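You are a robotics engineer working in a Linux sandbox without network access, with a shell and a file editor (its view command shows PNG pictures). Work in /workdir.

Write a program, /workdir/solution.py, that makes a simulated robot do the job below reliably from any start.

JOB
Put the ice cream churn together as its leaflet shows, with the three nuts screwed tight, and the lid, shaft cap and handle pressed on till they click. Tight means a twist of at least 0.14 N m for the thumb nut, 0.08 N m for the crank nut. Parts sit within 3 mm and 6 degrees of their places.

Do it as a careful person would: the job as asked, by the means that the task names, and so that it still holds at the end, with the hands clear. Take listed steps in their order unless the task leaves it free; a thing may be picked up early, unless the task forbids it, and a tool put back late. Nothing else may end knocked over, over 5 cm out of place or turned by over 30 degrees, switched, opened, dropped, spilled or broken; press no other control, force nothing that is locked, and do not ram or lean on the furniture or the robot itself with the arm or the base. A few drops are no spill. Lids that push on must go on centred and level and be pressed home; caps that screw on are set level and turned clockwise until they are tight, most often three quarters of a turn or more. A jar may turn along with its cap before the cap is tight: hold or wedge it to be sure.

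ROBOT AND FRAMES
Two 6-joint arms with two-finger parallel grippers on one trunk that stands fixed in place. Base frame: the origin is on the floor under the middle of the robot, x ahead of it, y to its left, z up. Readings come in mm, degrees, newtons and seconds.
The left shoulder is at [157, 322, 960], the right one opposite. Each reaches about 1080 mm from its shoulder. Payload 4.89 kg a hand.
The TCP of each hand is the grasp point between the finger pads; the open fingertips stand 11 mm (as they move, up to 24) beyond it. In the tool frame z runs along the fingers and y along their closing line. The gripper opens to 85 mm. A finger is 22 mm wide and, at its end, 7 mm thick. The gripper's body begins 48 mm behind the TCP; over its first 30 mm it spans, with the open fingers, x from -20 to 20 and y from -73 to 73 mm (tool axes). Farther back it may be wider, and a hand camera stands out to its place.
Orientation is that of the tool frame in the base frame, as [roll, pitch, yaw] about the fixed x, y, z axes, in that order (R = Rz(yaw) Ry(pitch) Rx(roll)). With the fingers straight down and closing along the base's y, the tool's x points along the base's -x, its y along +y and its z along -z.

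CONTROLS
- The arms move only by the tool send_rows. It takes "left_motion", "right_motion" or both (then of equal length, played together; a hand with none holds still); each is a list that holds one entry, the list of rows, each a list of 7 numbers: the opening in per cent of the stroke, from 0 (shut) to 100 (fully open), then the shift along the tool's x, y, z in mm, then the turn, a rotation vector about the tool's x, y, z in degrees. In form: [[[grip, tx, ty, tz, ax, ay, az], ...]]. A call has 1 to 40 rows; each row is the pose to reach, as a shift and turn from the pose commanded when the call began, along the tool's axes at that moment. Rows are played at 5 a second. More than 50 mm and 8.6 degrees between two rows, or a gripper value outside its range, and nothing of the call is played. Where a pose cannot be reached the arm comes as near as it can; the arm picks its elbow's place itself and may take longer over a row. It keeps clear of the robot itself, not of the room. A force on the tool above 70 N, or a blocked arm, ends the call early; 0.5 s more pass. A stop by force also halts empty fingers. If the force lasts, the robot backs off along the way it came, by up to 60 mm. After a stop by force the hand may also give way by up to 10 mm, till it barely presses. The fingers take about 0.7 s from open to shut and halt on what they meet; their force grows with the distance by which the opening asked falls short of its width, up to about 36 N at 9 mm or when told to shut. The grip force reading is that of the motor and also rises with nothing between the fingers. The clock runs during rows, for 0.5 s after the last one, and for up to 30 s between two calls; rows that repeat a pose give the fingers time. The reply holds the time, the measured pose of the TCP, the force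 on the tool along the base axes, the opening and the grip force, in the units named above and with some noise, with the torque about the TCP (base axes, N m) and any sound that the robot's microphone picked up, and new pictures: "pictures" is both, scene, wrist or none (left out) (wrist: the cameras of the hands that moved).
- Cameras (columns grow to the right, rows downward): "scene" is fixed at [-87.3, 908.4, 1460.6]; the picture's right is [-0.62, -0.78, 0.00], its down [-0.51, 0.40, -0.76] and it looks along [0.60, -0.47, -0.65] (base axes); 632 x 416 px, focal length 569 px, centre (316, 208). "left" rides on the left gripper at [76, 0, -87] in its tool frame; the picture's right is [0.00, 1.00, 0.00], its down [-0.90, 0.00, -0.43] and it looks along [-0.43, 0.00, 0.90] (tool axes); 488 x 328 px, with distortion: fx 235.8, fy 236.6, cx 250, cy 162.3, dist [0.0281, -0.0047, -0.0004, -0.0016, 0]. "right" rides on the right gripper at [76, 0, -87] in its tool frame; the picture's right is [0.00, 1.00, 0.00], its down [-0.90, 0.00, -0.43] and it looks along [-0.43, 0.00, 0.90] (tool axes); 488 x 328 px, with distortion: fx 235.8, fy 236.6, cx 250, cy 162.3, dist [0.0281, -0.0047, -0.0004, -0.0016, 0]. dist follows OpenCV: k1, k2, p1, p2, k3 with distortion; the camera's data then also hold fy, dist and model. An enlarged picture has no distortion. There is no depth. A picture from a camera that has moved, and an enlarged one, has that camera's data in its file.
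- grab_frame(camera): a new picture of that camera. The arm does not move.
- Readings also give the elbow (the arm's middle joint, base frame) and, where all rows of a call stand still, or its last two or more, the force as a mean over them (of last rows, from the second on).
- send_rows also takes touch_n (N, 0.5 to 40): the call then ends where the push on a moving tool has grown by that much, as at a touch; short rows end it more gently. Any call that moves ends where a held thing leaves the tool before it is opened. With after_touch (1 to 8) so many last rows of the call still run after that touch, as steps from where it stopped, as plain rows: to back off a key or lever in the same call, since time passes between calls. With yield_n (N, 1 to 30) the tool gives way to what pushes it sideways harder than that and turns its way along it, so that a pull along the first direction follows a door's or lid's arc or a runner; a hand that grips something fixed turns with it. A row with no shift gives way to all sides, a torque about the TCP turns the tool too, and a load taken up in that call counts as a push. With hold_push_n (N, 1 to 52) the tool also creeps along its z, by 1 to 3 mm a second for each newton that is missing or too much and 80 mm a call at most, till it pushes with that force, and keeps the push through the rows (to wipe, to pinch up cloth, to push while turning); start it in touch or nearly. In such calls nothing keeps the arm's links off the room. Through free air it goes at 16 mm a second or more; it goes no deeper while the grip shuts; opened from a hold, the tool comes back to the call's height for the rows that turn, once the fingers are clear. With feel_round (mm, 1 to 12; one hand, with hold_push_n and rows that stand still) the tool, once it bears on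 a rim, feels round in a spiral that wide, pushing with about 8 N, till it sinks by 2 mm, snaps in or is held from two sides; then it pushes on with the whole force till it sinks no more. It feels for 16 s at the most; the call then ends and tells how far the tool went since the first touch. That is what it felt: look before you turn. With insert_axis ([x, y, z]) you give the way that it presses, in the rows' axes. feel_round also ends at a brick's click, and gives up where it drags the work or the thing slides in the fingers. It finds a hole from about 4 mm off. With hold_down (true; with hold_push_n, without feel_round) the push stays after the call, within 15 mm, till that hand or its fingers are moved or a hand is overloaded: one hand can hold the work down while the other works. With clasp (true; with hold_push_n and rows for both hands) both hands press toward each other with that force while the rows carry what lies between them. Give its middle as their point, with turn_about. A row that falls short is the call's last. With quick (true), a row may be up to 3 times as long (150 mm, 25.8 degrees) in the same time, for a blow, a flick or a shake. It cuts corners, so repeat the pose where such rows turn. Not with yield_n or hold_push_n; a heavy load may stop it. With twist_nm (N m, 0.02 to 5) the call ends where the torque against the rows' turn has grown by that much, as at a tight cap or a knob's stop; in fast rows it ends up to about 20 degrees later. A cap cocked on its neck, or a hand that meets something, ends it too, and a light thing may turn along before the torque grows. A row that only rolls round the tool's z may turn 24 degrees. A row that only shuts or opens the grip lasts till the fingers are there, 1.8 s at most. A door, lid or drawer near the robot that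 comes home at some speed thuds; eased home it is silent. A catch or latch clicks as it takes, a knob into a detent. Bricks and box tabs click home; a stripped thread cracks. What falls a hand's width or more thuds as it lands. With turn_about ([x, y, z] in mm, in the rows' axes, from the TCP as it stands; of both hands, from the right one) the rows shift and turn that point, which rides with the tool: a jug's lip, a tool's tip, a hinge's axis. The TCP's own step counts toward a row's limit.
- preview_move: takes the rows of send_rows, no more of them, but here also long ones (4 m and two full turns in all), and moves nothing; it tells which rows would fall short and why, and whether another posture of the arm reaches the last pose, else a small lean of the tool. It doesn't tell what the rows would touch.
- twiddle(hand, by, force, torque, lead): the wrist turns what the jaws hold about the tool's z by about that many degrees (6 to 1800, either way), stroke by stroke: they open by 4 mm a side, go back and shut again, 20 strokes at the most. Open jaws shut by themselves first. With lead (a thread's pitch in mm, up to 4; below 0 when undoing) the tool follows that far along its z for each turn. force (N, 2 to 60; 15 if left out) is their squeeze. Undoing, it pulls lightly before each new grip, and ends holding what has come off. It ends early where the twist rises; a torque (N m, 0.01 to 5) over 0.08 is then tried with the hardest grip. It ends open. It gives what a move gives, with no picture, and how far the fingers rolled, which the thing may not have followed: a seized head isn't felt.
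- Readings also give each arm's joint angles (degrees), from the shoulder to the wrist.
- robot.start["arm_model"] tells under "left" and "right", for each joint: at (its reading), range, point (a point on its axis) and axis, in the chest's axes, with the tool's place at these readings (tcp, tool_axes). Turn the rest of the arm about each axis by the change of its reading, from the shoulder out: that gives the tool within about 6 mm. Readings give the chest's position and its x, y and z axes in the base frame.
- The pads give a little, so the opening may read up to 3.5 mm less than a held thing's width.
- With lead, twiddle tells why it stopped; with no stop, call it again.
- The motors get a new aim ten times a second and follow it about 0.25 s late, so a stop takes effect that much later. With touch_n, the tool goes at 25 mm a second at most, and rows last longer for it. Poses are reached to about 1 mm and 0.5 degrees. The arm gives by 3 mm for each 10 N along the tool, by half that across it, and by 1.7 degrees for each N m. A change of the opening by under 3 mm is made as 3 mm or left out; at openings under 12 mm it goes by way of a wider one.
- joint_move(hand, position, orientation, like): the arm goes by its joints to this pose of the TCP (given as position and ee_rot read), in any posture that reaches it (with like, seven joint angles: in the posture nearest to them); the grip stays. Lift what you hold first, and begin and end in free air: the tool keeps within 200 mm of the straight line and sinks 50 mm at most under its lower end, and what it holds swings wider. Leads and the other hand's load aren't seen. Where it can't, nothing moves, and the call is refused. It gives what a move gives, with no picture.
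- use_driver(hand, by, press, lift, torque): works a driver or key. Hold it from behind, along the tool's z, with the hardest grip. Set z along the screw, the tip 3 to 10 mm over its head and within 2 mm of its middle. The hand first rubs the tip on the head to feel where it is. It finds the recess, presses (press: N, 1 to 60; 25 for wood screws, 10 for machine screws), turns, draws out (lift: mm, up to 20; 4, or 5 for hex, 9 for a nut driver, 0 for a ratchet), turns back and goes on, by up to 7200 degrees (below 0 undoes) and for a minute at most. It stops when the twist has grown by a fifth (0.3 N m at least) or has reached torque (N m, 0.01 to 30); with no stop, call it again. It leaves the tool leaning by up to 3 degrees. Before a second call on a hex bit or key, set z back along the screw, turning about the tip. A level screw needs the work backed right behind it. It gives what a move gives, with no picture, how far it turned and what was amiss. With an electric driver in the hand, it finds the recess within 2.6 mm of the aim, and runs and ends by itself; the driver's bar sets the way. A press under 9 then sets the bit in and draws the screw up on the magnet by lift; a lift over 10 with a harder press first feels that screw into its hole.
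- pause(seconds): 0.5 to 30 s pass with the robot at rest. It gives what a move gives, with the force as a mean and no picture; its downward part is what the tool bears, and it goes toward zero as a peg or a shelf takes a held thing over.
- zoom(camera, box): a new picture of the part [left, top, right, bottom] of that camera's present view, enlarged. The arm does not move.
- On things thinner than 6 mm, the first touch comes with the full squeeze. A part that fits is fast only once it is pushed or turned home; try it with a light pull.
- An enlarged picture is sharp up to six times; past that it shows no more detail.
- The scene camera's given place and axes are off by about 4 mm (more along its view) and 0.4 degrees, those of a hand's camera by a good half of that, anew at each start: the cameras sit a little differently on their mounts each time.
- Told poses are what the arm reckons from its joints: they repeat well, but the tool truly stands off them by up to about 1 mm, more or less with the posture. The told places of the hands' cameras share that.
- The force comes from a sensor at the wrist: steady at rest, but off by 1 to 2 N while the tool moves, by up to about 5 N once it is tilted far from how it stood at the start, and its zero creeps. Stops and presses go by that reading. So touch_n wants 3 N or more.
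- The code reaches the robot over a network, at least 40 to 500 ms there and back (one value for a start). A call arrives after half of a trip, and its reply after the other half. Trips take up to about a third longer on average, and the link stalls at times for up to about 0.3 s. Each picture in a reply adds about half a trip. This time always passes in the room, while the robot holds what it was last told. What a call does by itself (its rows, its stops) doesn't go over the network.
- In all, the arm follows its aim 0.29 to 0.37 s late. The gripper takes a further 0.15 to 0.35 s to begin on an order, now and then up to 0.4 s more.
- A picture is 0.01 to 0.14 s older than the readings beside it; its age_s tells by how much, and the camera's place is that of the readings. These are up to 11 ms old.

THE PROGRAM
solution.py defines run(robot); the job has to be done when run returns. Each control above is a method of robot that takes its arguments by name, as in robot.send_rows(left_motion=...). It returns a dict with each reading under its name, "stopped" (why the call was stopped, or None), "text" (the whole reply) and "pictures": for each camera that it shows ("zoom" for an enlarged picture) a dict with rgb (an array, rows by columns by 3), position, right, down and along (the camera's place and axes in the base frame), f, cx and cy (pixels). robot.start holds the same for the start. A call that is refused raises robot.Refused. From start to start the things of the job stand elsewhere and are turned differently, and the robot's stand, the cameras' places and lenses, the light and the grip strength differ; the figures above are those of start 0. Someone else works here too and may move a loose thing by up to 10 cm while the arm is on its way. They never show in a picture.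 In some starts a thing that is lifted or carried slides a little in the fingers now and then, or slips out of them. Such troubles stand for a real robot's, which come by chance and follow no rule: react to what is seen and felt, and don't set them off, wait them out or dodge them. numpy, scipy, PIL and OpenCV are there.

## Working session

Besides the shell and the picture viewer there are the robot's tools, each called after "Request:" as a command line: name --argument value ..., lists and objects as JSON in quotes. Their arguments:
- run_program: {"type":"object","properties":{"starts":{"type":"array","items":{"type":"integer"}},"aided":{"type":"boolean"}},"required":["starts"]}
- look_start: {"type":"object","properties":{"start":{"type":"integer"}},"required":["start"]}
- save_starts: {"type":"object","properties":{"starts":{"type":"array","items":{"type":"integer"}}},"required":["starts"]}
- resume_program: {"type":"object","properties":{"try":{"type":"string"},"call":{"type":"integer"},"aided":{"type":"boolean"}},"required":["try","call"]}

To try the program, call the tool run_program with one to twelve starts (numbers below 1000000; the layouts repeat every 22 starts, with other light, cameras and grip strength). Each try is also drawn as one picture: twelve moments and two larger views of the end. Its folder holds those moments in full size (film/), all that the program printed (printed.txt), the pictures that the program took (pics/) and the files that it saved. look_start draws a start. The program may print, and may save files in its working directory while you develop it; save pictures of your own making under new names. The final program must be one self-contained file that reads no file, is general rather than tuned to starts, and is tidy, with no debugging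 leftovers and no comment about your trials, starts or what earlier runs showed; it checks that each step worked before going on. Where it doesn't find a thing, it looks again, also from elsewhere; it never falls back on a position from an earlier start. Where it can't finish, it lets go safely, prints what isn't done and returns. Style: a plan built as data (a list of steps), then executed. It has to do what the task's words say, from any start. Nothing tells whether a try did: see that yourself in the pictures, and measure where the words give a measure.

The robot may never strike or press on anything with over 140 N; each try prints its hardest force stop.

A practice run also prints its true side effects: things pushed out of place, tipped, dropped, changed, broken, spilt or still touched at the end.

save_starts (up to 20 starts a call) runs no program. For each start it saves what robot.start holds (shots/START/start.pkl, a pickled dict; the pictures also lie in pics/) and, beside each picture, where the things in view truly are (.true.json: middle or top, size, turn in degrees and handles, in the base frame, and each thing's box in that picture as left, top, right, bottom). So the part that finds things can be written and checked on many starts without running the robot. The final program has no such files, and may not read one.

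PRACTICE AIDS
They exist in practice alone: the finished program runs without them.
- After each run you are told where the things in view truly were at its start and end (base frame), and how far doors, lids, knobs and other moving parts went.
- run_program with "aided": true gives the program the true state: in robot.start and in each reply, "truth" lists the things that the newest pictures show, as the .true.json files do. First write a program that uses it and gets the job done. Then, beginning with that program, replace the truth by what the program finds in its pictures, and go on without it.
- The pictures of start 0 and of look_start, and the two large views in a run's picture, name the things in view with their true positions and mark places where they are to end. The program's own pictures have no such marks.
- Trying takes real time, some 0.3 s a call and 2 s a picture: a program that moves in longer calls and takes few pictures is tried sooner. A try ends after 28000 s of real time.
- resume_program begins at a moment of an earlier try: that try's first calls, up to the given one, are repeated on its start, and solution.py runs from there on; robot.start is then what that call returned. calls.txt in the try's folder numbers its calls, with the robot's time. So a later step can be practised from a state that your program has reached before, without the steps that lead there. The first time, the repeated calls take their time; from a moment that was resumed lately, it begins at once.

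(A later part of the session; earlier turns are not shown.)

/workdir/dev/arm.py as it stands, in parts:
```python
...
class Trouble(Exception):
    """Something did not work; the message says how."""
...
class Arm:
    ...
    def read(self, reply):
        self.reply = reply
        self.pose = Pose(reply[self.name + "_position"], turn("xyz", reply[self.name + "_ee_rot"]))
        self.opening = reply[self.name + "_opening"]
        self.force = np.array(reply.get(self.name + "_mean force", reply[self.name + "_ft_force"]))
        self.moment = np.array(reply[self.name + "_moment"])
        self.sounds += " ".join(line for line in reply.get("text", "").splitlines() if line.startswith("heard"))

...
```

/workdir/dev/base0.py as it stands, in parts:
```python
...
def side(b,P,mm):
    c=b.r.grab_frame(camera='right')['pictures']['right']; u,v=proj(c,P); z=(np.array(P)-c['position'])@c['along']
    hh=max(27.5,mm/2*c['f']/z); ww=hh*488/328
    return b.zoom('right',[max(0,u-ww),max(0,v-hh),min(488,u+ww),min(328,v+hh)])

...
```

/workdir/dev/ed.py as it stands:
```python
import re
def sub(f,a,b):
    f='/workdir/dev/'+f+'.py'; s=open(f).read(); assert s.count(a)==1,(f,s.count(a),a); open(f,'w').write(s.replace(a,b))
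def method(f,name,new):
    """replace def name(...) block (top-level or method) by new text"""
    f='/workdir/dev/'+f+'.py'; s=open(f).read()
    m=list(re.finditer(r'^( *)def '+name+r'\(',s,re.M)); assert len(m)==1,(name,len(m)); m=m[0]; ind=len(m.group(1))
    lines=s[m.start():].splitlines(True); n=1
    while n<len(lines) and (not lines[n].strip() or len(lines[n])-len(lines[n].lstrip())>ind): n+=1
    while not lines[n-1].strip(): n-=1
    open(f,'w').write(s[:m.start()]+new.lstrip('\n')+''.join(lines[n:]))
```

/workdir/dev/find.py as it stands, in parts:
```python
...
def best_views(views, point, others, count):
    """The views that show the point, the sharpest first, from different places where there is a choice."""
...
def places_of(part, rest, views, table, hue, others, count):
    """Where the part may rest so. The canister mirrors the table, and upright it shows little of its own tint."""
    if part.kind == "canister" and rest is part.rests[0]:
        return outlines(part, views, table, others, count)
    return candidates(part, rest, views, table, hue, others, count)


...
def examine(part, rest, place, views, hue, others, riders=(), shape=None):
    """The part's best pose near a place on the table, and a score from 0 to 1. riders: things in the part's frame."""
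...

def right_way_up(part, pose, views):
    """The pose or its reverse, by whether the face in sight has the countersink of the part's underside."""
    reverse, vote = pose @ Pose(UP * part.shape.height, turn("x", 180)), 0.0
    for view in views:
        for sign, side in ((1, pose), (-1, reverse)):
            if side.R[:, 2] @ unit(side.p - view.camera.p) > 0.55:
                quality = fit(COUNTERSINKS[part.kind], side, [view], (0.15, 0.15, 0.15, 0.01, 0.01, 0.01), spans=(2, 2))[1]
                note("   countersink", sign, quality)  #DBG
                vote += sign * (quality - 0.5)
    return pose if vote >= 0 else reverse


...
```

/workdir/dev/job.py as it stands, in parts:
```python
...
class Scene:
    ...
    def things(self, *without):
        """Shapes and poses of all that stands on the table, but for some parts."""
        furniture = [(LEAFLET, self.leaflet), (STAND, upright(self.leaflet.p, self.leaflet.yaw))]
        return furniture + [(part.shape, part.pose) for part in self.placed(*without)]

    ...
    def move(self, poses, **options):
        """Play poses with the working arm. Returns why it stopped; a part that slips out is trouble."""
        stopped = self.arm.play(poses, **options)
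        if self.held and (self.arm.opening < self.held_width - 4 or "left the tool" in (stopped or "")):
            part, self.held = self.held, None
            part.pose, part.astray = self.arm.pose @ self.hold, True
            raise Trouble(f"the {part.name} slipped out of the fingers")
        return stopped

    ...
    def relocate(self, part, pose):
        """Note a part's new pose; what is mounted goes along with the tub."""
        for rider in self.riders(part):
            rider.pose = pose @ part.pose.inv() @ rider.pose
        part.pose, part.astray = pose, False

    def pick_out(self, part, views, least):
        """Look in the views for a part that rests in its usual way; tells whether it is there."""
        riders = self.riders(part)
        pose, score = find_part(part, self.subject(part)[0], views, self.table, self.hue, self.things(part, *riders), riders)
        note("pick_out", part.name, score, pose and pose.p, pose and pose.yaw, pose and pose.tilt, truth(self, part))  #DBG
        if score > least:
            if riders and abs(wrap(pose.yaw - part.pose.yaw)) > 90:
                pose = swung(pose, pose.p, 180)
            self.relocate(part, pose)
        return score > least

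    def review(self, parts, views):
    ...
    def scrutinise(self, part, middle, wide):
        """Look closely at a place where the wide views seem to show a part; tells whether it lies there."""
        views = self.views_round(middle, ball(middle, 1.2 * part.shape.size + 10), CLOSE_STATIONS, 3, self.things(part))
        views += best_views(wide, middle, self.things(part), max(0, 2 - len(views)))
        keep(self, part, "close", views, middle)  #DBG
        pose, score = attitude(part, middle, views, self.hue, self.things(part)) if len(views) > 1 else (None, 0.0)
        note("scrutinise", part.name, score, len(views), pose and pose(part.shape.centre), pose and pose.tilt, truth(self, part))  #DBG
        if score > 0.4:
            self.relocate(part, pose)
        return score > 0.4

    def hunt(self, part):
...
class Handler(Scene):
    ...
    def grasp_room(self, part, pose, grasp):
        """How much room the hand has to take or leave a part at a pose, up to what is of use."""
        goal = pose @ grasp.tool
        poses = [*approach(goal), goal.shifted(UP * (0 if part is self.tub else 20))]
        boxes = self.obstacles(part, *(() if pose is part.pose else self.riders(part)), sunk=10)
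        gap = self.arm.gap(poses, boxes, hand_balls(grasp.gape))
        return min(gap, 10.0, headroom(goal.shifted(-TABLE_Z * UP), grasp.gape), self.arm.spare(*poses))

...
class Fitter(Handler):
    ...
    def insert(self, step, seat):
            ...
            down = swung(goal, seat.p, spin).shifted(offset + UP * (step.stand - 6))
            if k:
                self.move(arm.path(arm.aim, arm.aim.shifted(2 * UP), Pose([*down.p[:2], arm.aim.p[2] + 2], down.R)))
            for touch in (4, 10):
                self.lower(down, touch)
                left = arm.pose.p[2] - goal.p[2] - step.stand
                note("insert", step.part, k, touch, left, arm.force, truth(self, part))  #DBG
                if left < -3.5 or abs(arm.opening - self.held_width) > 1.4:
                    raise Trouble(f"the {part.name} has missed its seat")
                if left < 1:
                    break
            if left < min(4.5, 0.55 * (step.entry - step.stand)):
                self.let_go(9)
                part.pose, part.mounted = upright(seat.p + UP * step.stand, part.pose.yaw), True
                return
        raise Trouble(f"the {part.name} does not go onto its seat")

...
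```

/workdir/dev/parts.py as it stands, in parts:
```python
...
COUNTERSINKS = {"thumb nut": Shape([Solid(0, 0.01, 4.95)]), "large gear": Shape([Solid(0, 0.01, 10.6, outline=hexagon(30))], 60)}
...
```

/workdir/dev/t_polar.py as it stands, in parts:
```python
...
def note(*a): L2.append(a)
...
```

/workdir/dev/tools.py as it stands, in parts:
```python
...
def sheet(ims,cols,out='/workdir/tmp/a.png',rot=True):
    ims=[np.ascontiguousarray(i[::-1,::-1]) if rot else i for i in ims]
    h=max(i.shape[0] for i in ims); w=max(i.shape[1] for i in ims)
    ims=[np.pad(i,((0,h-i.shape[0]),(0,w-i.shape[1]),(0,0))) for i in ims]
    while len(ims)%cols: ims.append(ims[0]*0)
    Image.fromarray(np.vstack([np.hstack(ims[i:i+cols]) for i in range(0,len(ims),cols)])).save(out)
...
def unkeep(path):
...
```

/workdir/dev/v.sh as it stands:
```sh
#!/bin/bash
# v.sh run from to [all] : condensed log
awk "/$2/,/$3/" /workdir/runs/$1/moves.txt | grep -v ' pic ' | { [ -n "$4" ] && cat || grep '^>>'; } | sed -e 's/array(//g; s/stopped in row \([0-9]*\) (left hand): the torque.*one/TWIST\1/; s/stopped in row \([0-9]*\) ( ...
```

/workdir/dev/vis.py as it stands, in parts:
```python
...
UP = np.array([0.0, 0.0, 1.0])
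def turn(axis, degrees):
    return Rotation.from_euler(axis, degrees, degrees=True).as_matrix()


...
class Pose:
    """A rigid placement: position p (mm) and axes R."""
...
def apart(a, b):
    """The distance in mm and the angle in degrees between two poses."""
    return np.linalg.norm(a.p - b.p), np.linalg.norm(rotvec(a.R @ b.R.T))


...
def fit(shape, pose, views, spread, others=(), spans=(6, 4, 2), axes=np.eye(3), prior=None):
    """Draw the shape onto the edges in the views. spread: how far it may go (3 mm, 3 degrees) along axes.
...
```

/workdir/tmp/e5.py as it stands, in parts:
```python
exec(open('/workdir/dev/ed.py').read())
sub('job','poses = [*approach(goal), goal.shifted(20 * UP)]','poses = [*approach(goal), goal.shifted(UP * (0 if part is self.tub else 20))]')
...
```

```bash
cd /workdir; cat dev/vis.py
```

```text
"""Assembles the ice cream churn: finds each part with the hand camera, takes it, seats it and checks it."""
from functools import cache, cached_property, partial
from typing import NamedTuple

import cv2
import numpy as np
from scipy.ndimage import gaussian_filter
from scipy.spatial.transform import Rotation

UP = np.array([0.0, 0.0, 1.0])


def turn(axis, degrees):
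    return Rotation.from_euler(axis, degrees, degrees=True).as_matrix()


def rotvec(matrix):
    return Rotation.from_matrix(matrix).as_rotvec(degrees=True)


def from_rotvec(degrees):
    return Rotation.from_rotvec(degrees, degrees=True).as_matrix()


def heading(degrees):
    return np.array([np.cos(np.radians(degrees)), np.sin(np.radians(degrees)), 0.0])


def bearing(vector):
    return float(np.degrees(np.arctan2(vector[1], vector[0])))


def wrap(degrees, period=360.0):
    return (degrees + period / 2) % period - period / 2


def unit(vector):
    return vector / np.maximum(np.linalg.norm(vector, axis=-1, keepdims=True), 1e-9)


class Pose:
    """A rigid placement: position p (mm) and axes R."""

    def __init__(self, p=(0, 0, 0), R=None):
        self.p = np.array(p, float)
        self.R = np.eye(3) if R is None else np.array(R, float)

    def __matmul__(self, other):
        return Pose(self.p + self.R @ other.p, self.R @ other.R)

    def __call__(self, points):
        return np.asarray(points, float) @ self.R.T + self.p

    def inv(self):
        return Pose(-self.R.T @ self.p, self.R.T)

    def shifted(self, shift):
        return Pose(self.p + shift, self.R)

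    @property
    def yaw(self):
        return bearing(self.R[:, 0])

    @property
    def tilt(self):
        return float(np.degrees(np.arccos(np.clip(self.R[2, 2], -1, 1))))


def upright(p, yaw=0.0):
    return Pose(p, turn("z", yaw))


def swung(pose, centre, degrees):
    """The pose turned about the vertical through centre."""
    return upright(centre, degrees) @ Pose(-np.asarray(centre)) @ pose


def blend(a, b, share):
    return Pose(a.p + (b.p - a.p) * share, from_rotvec(rotvec(b.R @ a.R.T) * share) @ a.R)


def apart(a, b):
    """The distance in mm and the angle in degrees between two poses."""
    return np.linalg.norm(a.p - b.p), np.linalg.norm(rotvec(a.R @ b.R.T))


def level(vector):
    return np.array([vector[0], vector[1], 0.0])


def first_or_best(options, merit, enough):
    """The first option whose merit is enough, or else the best one; and its merit."""
    best = (None, -np.inf)
    for option in options:
        best = max(best, (option, merit(option)), key=lambda pair: pair[1])
        if best[1] >= enough:
            break
    return best


def ball(centre, radius):
    return np.asarray(centre) + radius * np.vstack([np.eye(3), -np.eye(3)])


# ---------------------------------------------------------------- shapes

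class Solid:
    """A cone frustum (outline None) or tapered prism along z; a hole if hollow."""

    def __init__(self, z0, z1, r0, r1=None, outline=None, at=(0, 0), hollow=False):
        self.z0, self.z1, self.r0, self.r1 = z0, z1, r0, r0 if r1 is None else r1
        self.at, self.hollow, self.outline = np.array(at, float), hollow, outline
        self.reach = max(self.r0, self.r1)
        if outline is not None:
            angles = np.arctan2(outline[:, 1], outline[:, 0])
            self.outline, self.angles = outline[np.argsort(angles)], np.sort(angles)
            sides = np.roll(self.outline, -1, 0) - self.outline
            self.normals = unit(np.c_[sides[:, 1], -sides[:, 0]])
            self.offsets = (self.normals * self.outline).sum(1)
            self.reach *= np.linalg.norm(outline, axis=1).max()

    def holds(self, points, margin):
        """Which points lie deeper than margin inside."""
        x, y, z = points[:, 0] - self.at[0], points[:, 1] - self.at[1], points[:, 2]
        reach = self.reach - margin
        inside = (z > self.z0 + margin) & (z < self.z1 - margin) & (x * x + y * y < reach * reach)
        near = np.flatnonzero(inside)
        x, y = x[near], y[near]
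        size = self.r0 + (self.r1 - self.r0) * (z[near] - self.z0) / (self.z1 - self.z0)
        if self.outline is None:
            inside[near] = np.hypot(x, y) < size - margin
        else:
            side = np.searchsorted(self.angles, np.arctan2(y, x)) - 1
            out = self.normals[side, 0] * x + self.normals[side, 1] * y
            inside[near] = out < self.offsets[side] * size - margin
        return inside

    def corners(self):
        """Points whose convex hull is close to the solid's."""
        ring = self.outline if self.outline is not None else np.array([heading(a)[:2] for a in range(0, 360, 20)])
        return np.vstack([np.c_[self.at + ring * r, np.full(len(ring), z)]
                          for z, r in ((self.z0, self.r0), (self.z1, self.r1))])

    def edges(self, eye, pitch):
        """Points and tangents on the edges and on the outline as seen from eye."""
        centre = np.append(self.at, 0.0)
        lines, points, tangents = [], [], []
        if self.outline is None:
            for z, r in ((self.z0, self.r0), (self.z1, self.r1)):
                a = np.linspace(0, 2 * np.pi, max(12, int(2 * np.pi * r / pitch)), endpoint=False)
                points.append(centre + np.c_[r * np.cos(a), r * np.sin(a), np.full(len(a), z)])
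                tangents.append(np.c_[-np.sin(a), np.cos(a), np.zeros(len(a))])
            to_eye = eye - centre
            slope = (self.r1 - self.r0) / (self.z1 - self.z0)
            cosine = (self.r0 + slope * (to_eye[2] - self.z0)) / max(np.hypot(*to_eye[:2]), 1e-6)
            if abs(cosine) < 0.98 and not self.hollow:
                for sign in (-1, 1):
                    out = heading(bearing(to_eye) + sign * np.degrees(np.arccos(cosine)))
                    lines.append((out * self.r0 + UP * self.z0, out * self.r1 + UP * self.z1))
        else:
            low, high = (np.c_[self.outline * r, np.full(len(self.outline), z)]
                         for z, r in ((self.z0, self.r0), (self.z1, self.r1)))
            lines = [*zip(low, np.roll(low, -1, 0)), *zip(high, np.roll(high, -1, 0)), *zip(low, high)]
        for a, b in lines:
            length = np.linalg.norm(b - a)
            count = int(length / pitch + 0.5)
            if count:
                points.append(centre + a + np.outer((np.arange(count) + 0.5) / count, b - a))
                tangents.append(np.tile((b - a) / length, (count, 1)))
        return points, tangents


def hexagon(phase=0.0):
    """Corners of a hexagon that is 1 across its flats."""
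    return np.array([heading(phase + 60 * k)[:2] for k in range(6)]) / np.sqrt(3)


def block(x0, x1, half_y, z0, z1, yaw=0.0):
    half_x, spin = (x1 - x0) / 2, turn("z", yaw)[:2, :2]
    corners = np.array([[1, 1], [-1, 1], [-1, -1], [1, -1]]) * [half_x, half_y]
    return Solid(z0, z1, 1.0, outline=corners @ spin.T, at=spin @ [x0 + half_x, 0])


def cogs(count, flank):
    """Outline of a gear from its tooth flank, given as (radius, half width) pairs."""
    tooth = np.array([(r, -w) for r, w in flank] + [(r, w) for r, w in flank[::-1]])
    return np.vstack([tooth @ turn("z", 360 * k / count)[:2, :2].T for k in range(count)])


def lathe(*profile, at=(0, 0)):
    """Frusta through the (height, radius) pairs."""
    return [Solid(z0, z1, r0, r1, at=at) for (z0, r0), (z1, r1) in zip(profile, profile[1:]) if z1 > z0]


class Shape:
    """Solids and holes, applied in their order. period is the turn about z that repeats it."""

    def __init__(self, solids, period=0.0):
        self.solids, self.period = solids, period
        self.hulls = [solid.corners() for solid in solids if not solid.hollow]
        self.corners = np.vstack(self.hulls)
        self.height = self.corners[:, 2].max()
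        self.centre = (self.corners.min(0) + self.corners.max(0)) / 2 * [period == 360, period == 360, 1]
        self.size = np.linalg.norm(self.corners - self.centre, axis=1).max()

    def holds(self, points, margin=0.15):
        inside = np.zeros(len(points), bool)
        for solid in self.solids:
            if solid.hollow:
                inside &= ~solid.holds(points, -margin)
            else:
                inside |= solid.holds(points, margin) | (
                    solid.holds(points + UP * 2 * margin, margin) & self.under(solid, points, margin))
        return inside

    @cached_property
    def bulk(self):
        """Evenly spread points of its material."""
        pitch = self.size / 25
        axes = [np.arange(low + pitch / 2, high, pitch) for low, high in zip(self.corners.min(0), self.corners.max(0))]
        grid = np.stack(np.meshgrid(*axes), -1).reshape(-1, 3)
        return grid[self.holds(grid)]

    @cached_property
    def balls(self):
        """Balls without size that stand for it in checks for room."""
        points = np.vstack([self.corners[::len(self.corners) // 150 + 1], self.bulk[::len(self.bulk) // 80 + 1]])
        return np.c_[points, np.zeros(len(points))]

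    def under(self, solid, points, margin):
        return points[:, 2] > solid.z0 - margin * (1 if solid.z0 > 0 else -1)

    def hides(self, points, eye):
        """Which points this shape covers from eye (all in the shape's frame)."""
        rays = unit(eye - points)
        middle = ((self.centre - points) * rays).sum(1)
        miss = ((self.centre - points) ** 2).sum(1) - middle ** 2
        half = np.sqrt(np.maximum(self.size ** 2 - miss, 0))
        near, far = np.maximum(middle - half, 0.5), middle + half
        hidden = np.zeros(len(points), bool)
        crossing = np.flatnonzero(far > near)
        if len(crossing):
            steps = np.linspace(0, 1, 60) ** 1.3
            reach = near[crossing, None] + (far - near)[crossing, None] * steps
            probes = points[crossing, None] + rays[crossing, None] * reach[..., None]
            hidden[crossing] = self.holds(probes.reshape(-1, 3)).reshape(reach.shape).any(1)
        return hidden

    def edges(self, eye, pitch):
        found = [solid.edges(eye, pitch) for solid in self.solids]
        points = np.vstack([p for part, _ in found for p in part])
        tangents = np.vstack([t for _, part in found for t in part])
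        _, keep = np.unique(np.round(points * 4), axis=0, return_index=True)
        points, tangents = points[keep], tangents[keep]
        seen = self.holds(points, -0.3) & ~self.hides(points, eye)
        return points[seen], tangents[seen]


# ---------------------------------------------------------------- pictures

class View:
    """A picture without distortion and the camera that took it."""

    def __init__(self, picture, mount=None):
        self.rgb = np.asarray(picture["rgb"])
        self.f, self.centre = picture["f"], np.array([picture["cx"], picture["cy"]]) - 0.5
        axes = np.array([picture["right"], picture["down"], picture["along"]]).T
        self.told = Pose(picture["position"], Rotation.from_matrix(axes).as_matrix())
        self.camera = self.told @ (mount or Pose())
        self.height, self.width = self.rgb.shape[:2]
        self.tone = np.log(cv2.GaussianBlur(self.rgb.astype(np.float32), (0, 0), 0.9) + 14)
        self.blockers = []
        self.maps = {}

    def project(self, points):
        local = (points - self.camera.p) @ self.camera.R
        return self.centre + self.f * local[..., :2] / np.maximum(local[..., 2:], 1.0)

    def ray(self, pixels):
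        flat = (np.asarray(pixels, float) - self.centre) / self.f
        return unit(np.concatenate([flat, np.ones_like(flat[..., :1])], -1) @ self.camera.R.T)

    def scale(self, point):
        """mm per pixel at a point."""
        return max((point - self.camera.p) @ self.camera.R[:, 2], 1.0) / self.f

    def within(self, pixels, border=2):
        return ((pixels >= border) & (pixels <= np.array([self.width, self.height]) - 1 - border)).all(-1)

    def sample(self, image, pixels):
        pixels = pixels.astype(np.float32)
        return cv2.remap(image, pixels[..., 0], pixels[..., 1], cv2.INTER_LINEAR, borderMode=cv2.BORDER_REPLICATE)

    def outline(self, shape, pose, spacing, others=()):
        """The shape's edge points in sight (base frame), their pixels and their pixel normals."""
        eye = self.camera.p
        points, tangents = shape.edges(pose.inv()(eye), spacing * self.scale(pose(shape.centre)))
        points, tangents = pose(points), tangents @ pose.R.T
        pixels = self.project(points)
        along = self.project(points + tangents * 0.1) - pixels
        keep = self.within(pixels) & (np.linalg.norm(along, axis=1) * self.scale(pose.p) > 0.03)
        for other, place in (*self.blockers, *others):
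            back = place.inv()
            keep[keep] = ~other.hides(back(points[keep]), back(eye))
        along = unit(along[keep])
        return points[keep], pixels[keep], np.c_[-along[:, 1], along[:, 0]]

    def cover(self, shape, pose):
        """A mask of the pixels that the shape covers."""
        mask = np.zeros((self.height, self.width), np.uint8)
        for hull in shape.hulls:
            pixels = np.clip(self.project(pose(hull)), -2000, 2000)
            cv2.fillConvexPoly(mask, cv2.convexHull(np.rint(pixels * 8).astype(np.int32)), 1, shift=3)
        return mask

    def edge_offsets(self, pixels, normals, span):
        """For each point the offset along its normal of the likeliest edge, and that edge's strength."""
        steps = np.arange(-span - 2, span + 3.0)
        line = pixels[:, None] + normals[:, None] * steps[None, :, None]
        beside = normals[:, None, ::-1] * [1.5, -1.5]
        tone = sum(self.sample(self.tone, line + k * beside) for k in (-1, 0, 1)) / 3
        slope = np.linalg.norm(tone[:, 2:] - tone[:, :-2], axis=2)
        before, here, after = slope[:, :-2], slope[:, 1:-1], slope[:, 2:]
        peaks = np.where((here >= before) & (here > after), here / (here + EDGE), 0)
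        best = np.argmax(peaks * np.exp(-(steps[2:-2] / span) ** 2), axis=1)
        rows = np.arange(len(best))
        a, b, c = before[rows, best], here[rows, best], after[rows, best]
        offsets = steps[2:-2][best] + np.clip(0.5 * (a - c) / np.minimum(a - 2 * b + c, -1e-6), -1, 1)
        return offsets, np.clip(2.5 * peaks[rows, best] - 0.6, 0, 1)

    def edge_maps(self, blur):
        """Edge strength for 8 directions of the normal, spread by blur pixels."""
        if blur not in self.maps:
            gx, gy = (cv2.Sobel(self.tone, cv2.CV_32F, *order, scale=0.25) for order in ((1, 0), (0, 1)))
            xx, xy, yy = (gx * gx).sum(2), (gx * gy).sum(2), (gy * gy).sum(2)
            full = np.sqrt(xx + yy) + 1e-6
            crisp = np.maximum(full - 0.8 * cv2.GaussianBlur(full, (0, 0), 3), 0)
            strength = np.clip(2.5 * crisp / (crisp + 0.5 * EDGE) - 0.6, 0, 1)
            disc = cv2.getStructuringElement(cv2.MORPH_ELLIPSE, (2 * blur + 1, 2 * blur + 1))
            maps = []
            for angle in np.arange(8) * np.pi / 8:
                c, s = np.cos(angle), np.sin(angle)
                share = (xx * c * c + 2 * xy * c * s + yy * s * s) / full ** 2
                wide = cv2.dilate((strength * share ** 4).astype(np.float32), disc)
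                maps.append(cv2.GaussianBlur(wide, (0, 0), 0.5 * blur + 0.3))
            maps = np.array(maps)
            self.maps[blur] = maps - 0.5 * maps.mean(0)
        return self.maps[blur]

    def edge_match(self, pixels, normals, blur):
        """How strong an edge with the given normal lies within blur of each pixel."""
        bins = np.round(np.arctan2(normals[:, 1], normals[:, 0]) * 8 / np.pi).astype(int) % 8
        spots = np.clip(np.rint(pixels).astype(int), 0, [self.width - 1, self.height - 1])
        return self.edge_maps(blur)[bins, spots[..., 1], spots[..., 0]]


EDGE = 0.12


def edge_terms(view, shape, pose, outline, span):
    """Weighted normal equations of one view: rows for the shape's pose and for the camera's."""
    points = pose(outline[0])
    pixels, normals = view.project(points), outline[1]
    offsets, strength = view.edge_offsets(pixels, normals, span)
    local = (points - view.camera.p) @ view.camera.R
    slope = np.c_[normals, -(normals * local[:, :2]).sum(1) / local[:, 2]] * view.f / local[:, 2:]
    world = slope @ view.camera.R.T
    by_pose = np.c_[world, np.radians(np.cross(points - pose.p, world))]
    by_camera = -np.c_[slope, np.radians(np.cross(local, slope))]
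    weights = strength / (1 + (offsets / (0.3 * span + 0.2)) ** 2) ** 2
    return by_pose, by_camera, offsets, weights, strength


def local_outline(view, shape, pose, others=(), spacing=5):
    points, _, normals = view.outline(shape, pose, spacing, others)
    return pose.inv()(points), normals


def nudged(pose, step):
    return Pose(pose.p + step[:3], from_rotvec(step[3:]) @ pose.R)


def fit(shape, pose, views, spread, others=(), spans=(6, 4, 2), axes=np.eye(3), prior=None):
    """Draw the shape onto the edges in the views. spread: how far it may go (3 mm, 3 degrees) along axes.

    Returns the pose and the share of its edges that the pictures confirm."""
    prior = prior or pose
    both = np.kron(np.eye(2), axes)
    stiffness = both @ np.diag(1 / np.square(np.array(spread, float))) @ both.T
    quality = 0.0
    for span in spans:
        outlines = [(view, local_outline(view, shape, pose, others)) for view in views]
        outlines = [(view, outline) for view, outline in outlines if len(outline[0]) > 8]
        if not outlines:
            return pose, 0.0
        for _ in range(4):
            hessian = stiffness.copy()
            gradient = stiffness @ np.r_[prior.p - pose.p, rotvec(prior.R @ pose.R.T)]
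            matches = []
            for view, outline in outlines:
                rows, _, offsets, weights, strength = edge_terms(view, shape, pose, outline, span)
                hessian += (rows.T * weights) @ rows * 0.25
                gradient += (rows.T * weights) @ offsets * 0.25
                matches.append(strength * (np.abs(offsets) < 1.3))
            pose = nudged(pose, np.linalg.solve(hessian, gradient))
            quality = float(np.concatenate(matches).mean())
    return pose, quality


def preference(shape, a, b, views, others):
    """Above 0 if, of the edges that tell two poses apart, the pictures confirm those of a rather than those of b."""
    total, count = 0.0, 20
    for view in views:
        outlines = [view.outline(shape, pose, 3, others)[1:] for pose in (a, b)]
        for sign, (pixels, normals), (rival, _) in zip((1, -1), outlines, outlines[::-1]):
            own = np.linalg.norm(pixels[:, None] - rival, axis=2).min(1, initial=np.inf) > 2.6
            if own.any():
                offsets, strength = view.edge_offsets(pixels[own], normals[own], 2)
                total, count = total + sign * (strength * (np.abs(offsets) < 1.3) - 0.4).sum(), count + own.sum()
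    return total / count


def search(shape, poses, views, shifts, step, others=()):
    """The best of the poses under any of the shifts, by how many edges it meets."""
    best = (-1.0, poses[0])
    for pose in poses:
        total, count = np.zeros(len(shifts)), 0
        for view in views:
            scale = view.scale(pose(shape.centre))
            blur = int(np.clip(round(0.5 * step / scale), 1, 6))
            points, _, normals = view.outline(shape, pose, max(3, shape.size / scale / 12), others)
            if len(points) < 6:
                continue
            total += view.edge_match(view.project(points[None] + shifts[:, None]), normals, blur).sum(1)
            count += len(points)
        if count and total.max() / count > best[0]:
            best = (total.max() / count, pose.shifted(shifts[np.argmax(total)]))
    return best[1], best[0]


def best_turn(shape, pose, views, limit, others=()):
    """The pose turned about its own axis, by up to limit degrees, so that the edges that show the turn are met best."""
    def score(angle):
        turned, total, count = pose @ Pose(R=turn("z", angle)), 0.0, 20
        for view in views:
            points, pixels, normals = view.outline(shape, turned, 4, others)
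            motion = view.project(points + 0.01 * np.cross(turned.R[:, 2], points - turned.p)) - pixels
            telling = np.abs((unit(motion) * normals).sum(1)) > 0.4
            total += view.edge_match(pixels[telling], normals[telling], 2).sum()
            count += telling.sum()
        return total / count
    step = min(2.5, np.degrees(1.4 / np.linalg.norm(shape.corners[:, :2], axis=1).max()))
    return pose @ Pose(R=turn("z", max(sorted(np.arange(-(limit // step), limit // step + 1) * step, key=abs), key=score)))


def disc_of(radius, step, axes=np.eye(3)):
    line = np.arange(-int(radius / step), int(radius / step) + 1) * step
    grid = np.array([(x, y) for x in line for y in line if np.hypot(x, y) <= radius])
    return grid @ axes[:, :2].T


def calibrate(shape, pose, views):
    """How the camera sits on its mount, from views of one upright thing. Returns the mount and the thing's pose."""
    mount, start, shifts = Pose(), pose, []
    for view in views:
        view.camera = view.told
        seen, _ = search(shape, [pose], [view], disc_of(10, 1), 1.5)
        shifts.append(pose.p - fit(shape, seen, [view], (5, 5, 3, 0.01, 0.01, 3))[0].p)
    shifts = np.array(shifts)
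    stiffness = 1 / np.square(np.r_[2.5, 2.5, 2.5, 0.3, 0.3, 0.3, 9, 9, 0.1, 0.01, 0.01, 5, np.full(shifts.size, 0.15)])
    for span in (4, 4, 3, 3, 2, 2):
        hessian = np.diag(stiffness)
        gradient = -stiffness * np.r_[mount.p, rotvec(mount.R), pose.p - start.p, rotvec(pose.R @ start.R.T), shifts.ravel()]
        for k, view in enumerate(views):
            view.camera = (view.told @ mount).shifted(shifts[k])
            by_pose, by_camera, offsets, weights, _ = edge_terms(view, shape, pose, local_outline(view, shape, pose), span)
            rows, own = np.c_[by_camera, by_pose, -by_pose[:, :3]], np.r_[0:12, 12 + 3 * k:15 + 3 * k]
            hessian[np.ix_(own, own)] += (rows.T * weights) @ rows * 0.25
            gradient[own] += (rows.T * weights) @ offsets * 0.25
        step = np.linalg.solve(hessian, gradient)
        mount, pose = mount @ Pose(step[:3], from_rotvec(step[3:6])), nudged(pose, step[6:12])
        shifts = shifts + step[12:].reshape(-1, 3)
    for view in views:
        view.camera = view.told @ mount
    return mount, pose, float(np.abs(shifts).max())
```

```bash
cd /workdir; cat dev/t_polar.py dev/tools.py dev/t_stand.py; ls runs/024_start10 | grep keep | head -40
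```

```text
exec(open('/workdir/dev/tools.py').read())
import re
L2=[]
def note(*a): L2.append(a)
res={}
for run in sys.argv[1:]:
    calls=[l.split() for l in open(f'/workdir/runs/{run}/calls.txt') if l[0].isdigit()]
    zs=[int(c[0]) for c in calls if c[-1]=='zoom']; P=dict(zip(zs,pics(run)))
    st=sorted(glob.glob(f'/workdir/runs/{run}/state_*.pkl'),key=lambda p:int(p.split('_')[-1][:-4]))[-1]
    mount=_dec(pickle.load(open(st,'rb'))['arms']['arm']['mount']); L=open(f'/workdir/runs/{run}/moves.txt').read().split('\n'); n=0
    for i,l in enumerate(L):
        if l.startswith('# '): n=int(l.split()[1])
        m=re.match(r'>> measure (.*thumb nut|large gear) (\S+) \[(.*?)\] (\S+) (\S+) moved.* t(\d+) z740',l)
        if m and L[i+2].startswith('>> colour') and float(m[5])<3 and float(m[2])>.4:
            part=Part(m[1]); pose=upright(np.array(m[3].split(),float),float(m[4])); vs=[load(P[z],mount) for z in [z for z in zs if z<=n][-2:]]
            pose,q=fit(part.shape,pose,vs,(1,1,1,.01,.01,2)); L2.clear(); right_way_up(part,pose,vs)
            res.setdefault((part.kind,int(m[6])>90),[]).append('/'.join(f'{a[2]:.2f}'[1:] for a in L2))
for k,v in res.items(): print(k,' '.join(v))
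import json,glob,sys,pickle,time,os,base64
from PIL import Image
os.makedirs('/workdir/tmp/cwd',exist_ok=True); os.chdir('/workdir/tmp/cwd'); open('moves.txt','w')
for _f in ('vis','parts','find','arm','dbg','job'): exec(compile(open(f'/workdir/dev/{_f}.py').read(),_f,'exec'))
def note(*a): print('>>',*map(_f_,a))
_f_=lambda v: f'{v:.2f}' if isinstance(v,(float,np.floating)) else str(v)
def load(path,mount=None,opening=None):
    p=json.load(open(path[:-4]+'.json')); p['rgb']=np.array(Image.open(path).convert('RGB')); v=plain_view(p,mount); v.tool=v.told@CAMERA.inv()
    if opening is not None: v.blockers=[(finger_shape(opening),v.tool)]
    return v
def draw(view,items,k=1,others=()):
    im=cv2.resize(view.rgb,None,fx=k,fy=k,interpolation=cv2.INTER_CUBIC)
    for shape,pose in items:
        _,px,_=view.outline(shape,pose,5,others)
        for u,v in px: cv2.circle(im,(int((u+.5)*k),int((v+.5)*k)),1 if k>1 else 0,(255,0,255),-1)
    return im
def sheet(ims,cols,out='/workdir/tmp/a.png',rot=True):
    ims=[np.ascontiguousarray(i[::-1,::-1]) if rot else i for i in ims]
    h=max(i.shape[0] for i in ims); w=max(i.shape[1] for i in ims)
    ims=[np.pad(i,((0,h-i.shape[0]),(0,w-i.shape[1]),(0,0))) for i in ims]
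    while len(ims)%cols: ims.append(ims[0]*0)
    Image.fromarray(np.vstack([np.hstack(ims[i:i+cols]) for i in range(0,len(ims),cols)])).save(out)
NAME={'churn tub':'tub','churn canister':'canister','churn dasher':'dasher','gear bridge':'bridge','churn crank':'crank','canister lid':'lid','crank handle':'handle'}
def truth_pose(t):
    n=NAME.get(t['name'],t['name']); p=np.array(t['centre'][:2]+[740.]); a=t['yaw']
    if n=='dasher': a-=90; p-=7.2*heading(a)
    if n=='crank': p-=31*heading(a)
    if n=='small gear': a+=90
    if n=='handle': return n,Pose(np.array(t['centre'])+[0,0,.4],turn('z',a-102)@turn('y',82))@Pose([0,0,-18.5])
    return n,upright(p,a)
class Dummy: start=None
def state(path):
    global RESUME
    RESUME=base64.b64encode(open('/workdir/runs/'+path,'rb').read()); return resumed(Dummy())
def pics(run): return sorted(glob.glob(f'/workdir/runs/{run}/pics/*zoom.png'),key=lambda p:int(os.path.basename(p).split('_')[0]))
def unkeep(path):
    d=pickle.load(open(path if path[0]=='/' else '/workdir/runs/'+path,'rb')); vs=[]
    for q in d['views']:
        cam=_dec(q['cam']); v=View(dict(rgb=cv2.imdecode(q['jpg'],1),f=q['f'],cx=q['centre'][0]+.5,cy=q['centre'][1]+.5,position=cam.p,right=cam.R[:,0],down=cam.R[:,1],along=cam.R[:,2]))
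        v.tool=_dec(q['tool']); v.blockers=[(finger_shape(q['opening']),v.tool)]; vs.append(v)
    s=Fitter.__new__(Fitter); s.parts={k:Part(k) for k in d['parts']}; s.tub=s.parts['tub']; s.held=None
    for k,(p,m,a) in d['parts'].items(): s.parts[k].pose,s.parts[k].mounted,s.parts[k].astray=_dec(p),m,a
    s.hue,s.table,s.leaflet=d['hue'],_dec(d['table']),_dec(d['leaflet'])
    return s,vs,d
def layout(n):
    seen={}; out={}
    for c in('scene','left','right'):
        for t in json.load(open(f'/workdir/shots/{n%22}/pics/000_{c}.true.json'))['things']: seen[t['name'],tuple(t['centre'])]=t
    for t in seen.values():
        name,pose=truth_pose(t)
        if name=='thumb nut': name='second thumb nut' if 'first thumb nut' in out else 'first thumb nut'
        if name in SEARCH_ORDER: out[name]=pose
    return out
"""dry run: every part in every rest at random places -> can it be fetched?  python3 dev/t_stand.py seed count [names]"""
import sys
exec(open('/workdir/dev/mock.py').read())
_show=show
rng=np.random.default_rng(int(sys.argv[1])); only=[a.replace('_',' ') for a in sys.argv[3:] if a!='v']
def hunt(s,part):
    if getattr(s,'fell',None) is not None: part.pose=s.fell; s.fell=None
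    part.astray=False; s.log.append('hunt')
    s.go(s.raised(s.arm.aim,240))
Mock.hunt=hunt
_sd=Mock.set_down
def set_down(s,place):
    part=s.held; g=s.hold.inv(); _sd(s,place); s.log.append(f'>{place.tilt:.0f}')
    line=round(bearing(g.R[:,1])); rests=toppling(part.shape,line); ax=place.R@heading(line)
    tip=min(range(360),key=lambda t:np.linalg.norm(tipped(line,t)[2]-place.R[2]))
    if abs(wrap(rests[tip]-tip))>1:
        R=place.R@tipped(line,tip).T@tipped(line,rests[tip]); s.fell=Pose([*place.p[:2],TABLE_Z])@part.resting(R); s.log.append(f'fell{s.fell.tilt:.0f}')
Mock.set_down=set_down
def take_stock(s,step,part):
    if s.held: s.withdraw(); s.put_aside()
Mock.take_stock=take_stock
tot={}
for k in range(int(sys.argv[2])):
  for i,step in enumerate(STEPS):
    if step.part=='second thumb nut' or only and step.part not in only: continue
    for j in range(len(Part(step.part).rests)):
        n=int(rng.integers(22)); r,f=setup(n); part=f.parts[step.part]
        if f.tub_reach(f.tub.pose)<10: f.tub.pose=f.tub_place(f.loose()) or f.tub.pose
        for st in STEPS[:i]: p=f.parts[st.part]; p.pose,p.mounted=f.seats(st)[0],True
        while True:
            d=rng.normal(0,170,3)*[1,1,0]; pose=upright(f.tub.pose.p+d,rng.uniform(0,360))@part.rests[j]; x,y,_=f.table.inv()(pose.p)
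            if -285<x<40 and abs(y)<360 and clearance(f.obstacles(part)[1:],carried(part.shape.balls,pose))>1 and np.linalg.norm(d)>70: break
        part.pose=pose; f.log=[]; t=time.process_time(); res='OK'; tr=[]
        for a in range(4):
            try:
                if a: f.take_stock(step,part)
                f.fetch(step,part,True); break
            except Trouble as e: tr.append(str(e)[:45])
        else: res='FAIL'
        tot.setdefault((step.part,RESTS[part.kind][j]),[]).append(res=='OK')
        if res!='OK' or tr or len(f.log)>8 or VERB: print(res,n,step.part,RESTS[part.kind][j],f'x{x:.0f} y{y:.0f} r{np.linalg.norm(level(pose.p-f.arm.base)):.0f} dtub{np.linalg.norm(d):.0f} cpu{time.process_time()-t:.0f}',' '.join(f.log).replace(step.part,'P')[:130],sorted(set(tr)),flush=True)
print(sum(map(sum,tot.values())),'of',sum(map(len,tot.values())))
keep_0079_wide.pkl
keep_0094_wide.pkl
keep_0104_tub.pkl
keep_0110_close.pkl
keep_0116_close.pkl
keep_0122_close.pkl
keep_0137_wide.pkl
keep_0157_wide.pkl
keep_0167_tub.pkl
keep_0173_close.pkl
keep_0179_close.pkl
keep_0185_close.pkl
keep_0195_wide.pkl
```

```bash
cd /workdir; cp dev/job.py tmp/job_v6a.py; cp dev/find.py tmp/find_v6a.py; cat > tmp/e.py <<'EOF'
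exec(open('/workdir/dev/ed.py').read())
# 1 polarity
method('find','right_way_up','''
def right_way_up(part, pose, views):
    """For a part that lies flat, the pose or its reverse, by whether the upper face has the underside's countersink."""
    right, wrong = sorted((pose, pose @ Pose(UP * part.shape.height, turn("x", 180))), key=lambda side: side.tilt)
    marks = [fit(COUNTERSINKS[part.kind], wrong, [view], (0.15, 0.15, 0.15, 0.01, 0.01, 0.01), spans=(2, 2))[1] for view in views]
    note("   countersink", *marks)  #DBG
    return wrong if max(marks) > 0.53 else right
''')
sub('job','''        if score > 0.4:
            self.relocate(part, pose)
        return score > 0.4
''','''        if score > 0.4:
            self.relocate(part, pose)
        return score > 0.4
''')
sub('job','''            part.pose, part.astray = self.arm.pose @ self.hold, True
''','''            part.pose, part.astray, part.upset = self.arm.pose @ self.hold, True, True
''')
sub('job','''        self.relocate(part, pose)
        return apart(pose @ grasp.tool, before @ grasp.tool)[0] < 10 and self.grasp_room(part, pose, grasp) > 1
''','''        if part.upset and part.kind in COUNTERSINKS and abs(pose.R[2, 2]) > 0.9:
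            pose = right_way_up(part, pose, views)
        self.relocate(part, pose)
        distance, angle = apart(pose @ grasp.tool, before @ grasp.tool)
        return distance < 10 and angle < 90 and self.grasp_room(part, pose, grasp) > 1
''')
sub('job','''                    raise Trouble(f"the {part.name} has missed its seat")''','''                    part.upset = True
                    raise Trouble(f"the {part.name} has missed its seat")''')
EOF
python3 tmp/e.py; sed -i "s|'/'.join(f'{a\[2\]:.2f}'\[1:\] for a in L2)|'/'.join(f'{b:.2f}'[1:] for b in L2[0][1:])|" dev/t_polar.py; python3 dev/t_polar.py 024_start5 024_start8 024_start10 024_start11 022_start0 022_start3 022_start12 022_start16 020_start37 020_start44 2>&1 | cut -c1-900; W=170 dev/v.sh 024_start10 'mount the dasher' 'mount the lid' | head -70
```

```text
('thumb nut', True) .77/.67 .74/.66 .77/.67 .74/.65 .77/.60 .76/.60 .71/.60 .82/.62 .74/.60 .74/.62 .85/.59 .72/.65 .84/.62 .72/.63 .71/.58 .76/.55 .79/.64 .84/.80 .75/.75
('thumb nut', False) .77/.59 .37/.11 .24/.42 .28/.12 .40/.36 .21/.00 .08/.19 .03/.24 .31/.27 .19/.11 .40/.14 .30/.32 .28/.02 .42/.24 .24/.07 .12/.22 .31/.30 .09/.02
('large gear', True) .82/.83 .00/.73 .94/.74
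('large gear', False) .00/.07 .00/.00 .00/.00 .00/.00
===== mount the dasher call 50 real 135 cpu 23
measure tub 0.93 [661.45 57.82 740.24] 43.82 0.00 moved [-0.15 -0.08 0.1 ] -0.02 TRUE[662, 57, 820] y-136 t0 z740.0
measure canister 0.96 [661.67 58.05 752.28] -15.76 0.08 moved [ 0.11 -0.03 -0.12] 0.00 TRUE[662, 57, 806] y-156 t0 z752.0
measure dasher 0.78 [915.58 209.68 739.24] 80.20 0.00 moved [ 0.02 0.58 -1.29] -0.12 TRUE[917, 216, 814] y170 t0 z740.0
colour 1.00
take dasher 10.10 [-0.94 -0.08 -0.13] 0 TRUE[917, 216, 815] y170 t0 z740.0
hold dasher (0.83, [-0.17, 0.07, -0.4 ]), [0.05, 0.2 , 0. ])) (0.82, [-0.14, 0.08, -1.15]), [ 0.04, -0.04, 0.07]))
DROP dasher [274.79 -44.47 132. ]
TROUBLE the dasher slipped out of the fingers
review tub 0.86 [661.35 57.55 740.07] TRUE[662, 57, 820] y-136 t0 z740.0
review bridge 0.91 [585.4 240.35 739.86] TRUE[586, 240, 770] y-142 t0 z740.0
review lid 0.97 [788.49 318.58 740.62] TRUE[789, 318, 751] y-62 t0 z740.0
review large gear 0.97 [731.29 234.25 739.51] TRUE[732, 234, 745] y-179 t0 z740.0
review small gear 0.85 [715.98 -32.62 739.75] TRUE[717, -33, 760] y-88 t0 z740.0
review first thumb nut 0.99 [538.1 91.28 740.02] TRUE[539, 91, 747] y-120 t0 z740.0
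review second thumb nut 0.97 [739.14 464.88 739.85] TRUE[739, 464, 747] y-7 t0 z740.0
review shaft cap 0.79 [673.81 321.41 740.6 ] TRUE[674, 321, 747] y-60 t0 z740.0
review crank nut 0.74 [454.39 56. 739.57] TRUE[455, 55, 748] y-51 t0 z740.0
review tub 0.89 [661.37 57.6 740.08] TRUE[662, 57, 820] y-136 t0 z740.0
review bridge 0.96 [585.62 240.65 740.05] TRUE[586, 240, 770] y-142 t0 z740.0
review lid 0.96 [788.43 318.69 740.52] TRUE[789, 318, 751] y-62 t0 z740.0
review large gear 0.95 [731.34 234.34 739.69] TRUE[732, 234, 745] y-179 t0 z740.0
review small gear 0.86 [715.98 -32.7 739.7 ] TRUE[717, -33, 760] y-88 t0 z740.0
review handle 0.90 [454.3 -14.96 748.88] TRUE[438, -9, 753] y-20 t81 z737.0
review first thumb nut 0.93 [538.44 91.69 740.14] TRUE[539, 91, 747] y-120 t0 z740.0
review second thumb nut 0.97 [739.11 464.93 739.86] TRUE[739, 464, 747] y-7 t0 z740.0
review shaft cap 0.79 [673.98 321.47 740.61] TRUE[674, 321, 747] y-60 t0 z740.0
review crank 0.68 [454.89 -67.21 739.01] TRUE[470, -96, 753] y-63 t0 z740.0
review crank nut 0.78 [454.65 56.05 739.65] TRUE[455, 55, 748] y-51 t0 z740.0
rival 0.23 [-0. -0.04 1. ] 0.21 [-0.01 0.02 -1. ] -0.05
rival 0.23 [-0. -0.04 1. ] 0.21 [ 0.77 -0.53 0.36] -0.01
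scrutinise dasher 0.23 3 [675.77 0.42 816.21] 2.20 TRUE[780, 184, 775] y109 t90 z738.0
rival 0.17 [ 0.53 0.29 -0.8 ] 0.17 [0.59 0.76 0.29] -0.04
rival 0.17 [ 0.53 0.29 -0.8 ] 0.16 [-0.9 -0.29 0.33] -0.02
rival 0.17 [ 0.53 0.29 -0.8 ] 0.16 [0.3 0.9 0.32] -0.02
scrutinise dasher 0.17 3 [779.74 -11.86 854.4 ] 142.87 TRUE[780, 184, 775] y109 t90 z738.0
rival 0.21 [-0.28 -0.51 0.81] 0.20 [ 0.31 -0.02 0.95] 0.00
rival 0.21 [ 0.31 -0.02 0.95] 0.19 [-0.01 0.59 0.81] 0.00
scrutinise dasher 0.21 3 [693.16 53.44 894.19] 36.19 TRUE[780, 184, 775] y109 t90 z738.0
review tub 0.92 [661.44 57.63 740.14] TRUE[662, 57, 820] y-136 t0 z740.0
review bridge 0.94 [585.89 240.59 740.56] TRUE[586, 240, 770] y-142 t0 z740.0
review lid 0.97 [788.48 318.61 740.35] TRUE[789, 318, 751] y-62 t0 z740.0
review large gear 0.96 [731.4 234.34 740.01] TRUE[732, 234, 745] y-179 t0 z740.0
review small gear 0.85 [715.87 -32.8 739.76] TRUE[717, -33, 760] y-88 t0 z740.0
review handle 0.87 [454.79 -14.68 749.13] TRUE[438, -9, 753] y-20 t81 z737.0
review first thumb nut 0.97 [538.7 91.48 740.18] TRUE[539, 91, 747] y-120 t0 z740.0
review second thumb nut 0.97 [739.11 464.93 739.86] TRUE[739, 464, 747] y-7 t0 z740.0
review shaft cap 0.82 [674.05 321.47 740.64] TRUE[674, 321, 747] y-60 t0 z740.0
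review crank 0.92 [455.18 -66.79 739.6 ] TRUE[470, -96, 753] y-63 t0 z740.0
review crank nut 0.78 [454.71 56.05 739.73] TRUE[455, 55, 748] y-51 t0 z740.0
review tub 0.93 [661.73 57.77 740.23] TRUE[662, 57, 820] y-136 t0 z740.0
review bridge 0.93 [586.2 240.55 740.33] TRUE[586, 240, 770] y-142 t0 z740.0
review lid 0.98 [788.64 318.8 740.43] TRUE[789, 318, 751] y-62 t0 z740.0
review large gear 0.93 [731.66 234.5 740.22] TRUE[732, 234, 745] y-179 t0 z740.0
review small gear 0.86 [716.7 -32.66 739.77] TRUE[717, -33, 760] y-88 t0 z740.0
review handle 0.87 [454.44 -14.7 749.48] TRUE[438, -9, 753] y-20 t81 z737.0
review first thumb nut 0.93 [538.88 91.43 740.13] TRUE[539, 91, 747] y-120 t0 z740.0
review second thumb nut 0.95 [739.15 464.77 739.84] TRUE[739, 464, 747] y-7 t0 z740.0
review shaft cap 0.81 [674.21 321.57 740.58] TRUE[674, 321, 747] y-60 t0 z740.0
review crank 0.86 [454.84 -66.56 739.99] TRUE[470, -96, 753] y-63 t0 z740.0
review crank nut 0.78 [455.17 56.17 739.78] TRUE[455, 55, 748] y-51 t0 z740.0
rival 0.24 [ 0.01 -0.02 1. ] 0.21 [-0.01 0. -1. ] -0.05
rival 0.24 [ 0.01 -0.02 1. ] 0.20 [ 0.61 0.79 -0.01] -0.03
scrutinise dasher 0.24 3 [675.81 -0.46 818.61] 1.22 TRUE[780, 184, 775] y109 t90 z738.0
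rival 0.17 [ 0.51 0.28 -0.81] 0.16 [ 0.57 0.74 -0.36] -0.01
rival 0.17 [ 0.51 0.28 -0.81] 0.15 [0.29 0.9 0.34] -0.03
rival 0.17 [ 0.51 0.28 -0.81] 0.15 [0.57 0.75 0.34] -0.02
rival 0.17 [ 0.51 0.28 -0.81] 0.15 [-0.91 -0.28 0.32] -0.03
scrutinise dasher 0.17 3 [777.47 -14.53 853.87] 144.35 TRUE[780, 184, 775] y109 t90 z738.0
rival 0.20 [ 0.01 -0. 1. ] 0.20 [-0.76 -0.57 -0.31] -0.01
```

```bash
cd /workdir; cat > tmp/t1.py <<'EOF'
exec(open('/workdir/dev/tools.py').read())
for k in ('0079','0094','0137','0157'):
    s,vs,d=unkeep(f'024_start10/keep_{k}_wide.pkl'); part=s.parts['dasher']; t=time.time()
    for rest in part.rests:
        for place in places_of(part,rest,vs,s.table,s.hue,s.things(),4):
            pose,sc=examine(part,rest,place,vs,s.hue,s.things())
            print(k,round(rest.tilt),place[:2].round(),pose and pose(part.shape.centre).round(),round(sc,2))
    print(time.time()-t)
s,vs,d=unkeep(f'024_start10/keep_0094_wide.pkl')
b=best_views(vs,np.array([780,184,765.]),[],4); sheet([v.rgb for v in b],2)
EOF
python3 tmp/t1.py
```

```text
0079 0 [807. 205.] [841. 194. 814.] 0.13
0079 0 [773. 188.] [782. 180. 813.] 0.27
0079 0 [843. 211.] [813. 213. 814.] 0.22
0079 0 [737. 177.] [760. 201. 815.] 0.07
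0079 90 [803. 184.] [786. 164. 759.] 0.0
0079 90 [724. 156.] [744. 166. 757.] 0.21
0079 90 [805. 186.] [781. 180. 772.] 0.66
0079 90 [727. 158.] [746. 159. 772.] 0.38
9.955641269683838
0094 0 [799. 201.] [821. 188. 814.] 0.18
0094 0 [765. 184.] [802. 187. 815.] 0.25
0094 0 [835. 207.] [837. 194. 814.] 0.21
0094 0 [731. 167.] [763. 174. 815.] 0.26
0094 90 [807. 184.] [788. 160. 758.] 0.11
0094 90 [729. 156.] [750. 166. 757.] 0.23
0094 90 [805. 186.] [781. 179. 772.] 0.9
0094 90 [727. 158.] [743. 166. 772.] 0.59
9.383294343948364
0137 0 [795. 201.] [819. 194. 814.] 0.23
0137 0 [763. 182.] [781. 185. 814.] 0.22
0137 0 [831. 207.] [839. 195. 814.] 0.21
0137 0 [727. 171.] [745. 149. 815.] 0.0
0137 90 [807. 184.] [787. 159. 758.] 0.15
0137 90 [729. 156.] [744. 166. 757.] 0.2
0137 90 [805. 186.] [781. 179. 772.] 0.88
0137 90 [727. 158.] [746. 159. 772.] 0.32
10.488871097564697
0157 0 [790. 184.] [784. 172. 814.] 0.23
0157 0 [822. 203.] [805. 186. 815.] 0.29
0157 0 [754. 173.] [767. 171. 815.] 0.25
0157 0 [822. 165.] [803. 183. 814.] 0.23
0157 90 [809. 190.] [785. 170. 757.] 0.11
0157 90 [731. 163.] [750. 166. 760.] 0.29
0157 90 [807. 188.] [781. 179. 772.] 0.89
0157 90 [729. 160.] [744. 166. 771.] 0.59
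10.064669847488403
```

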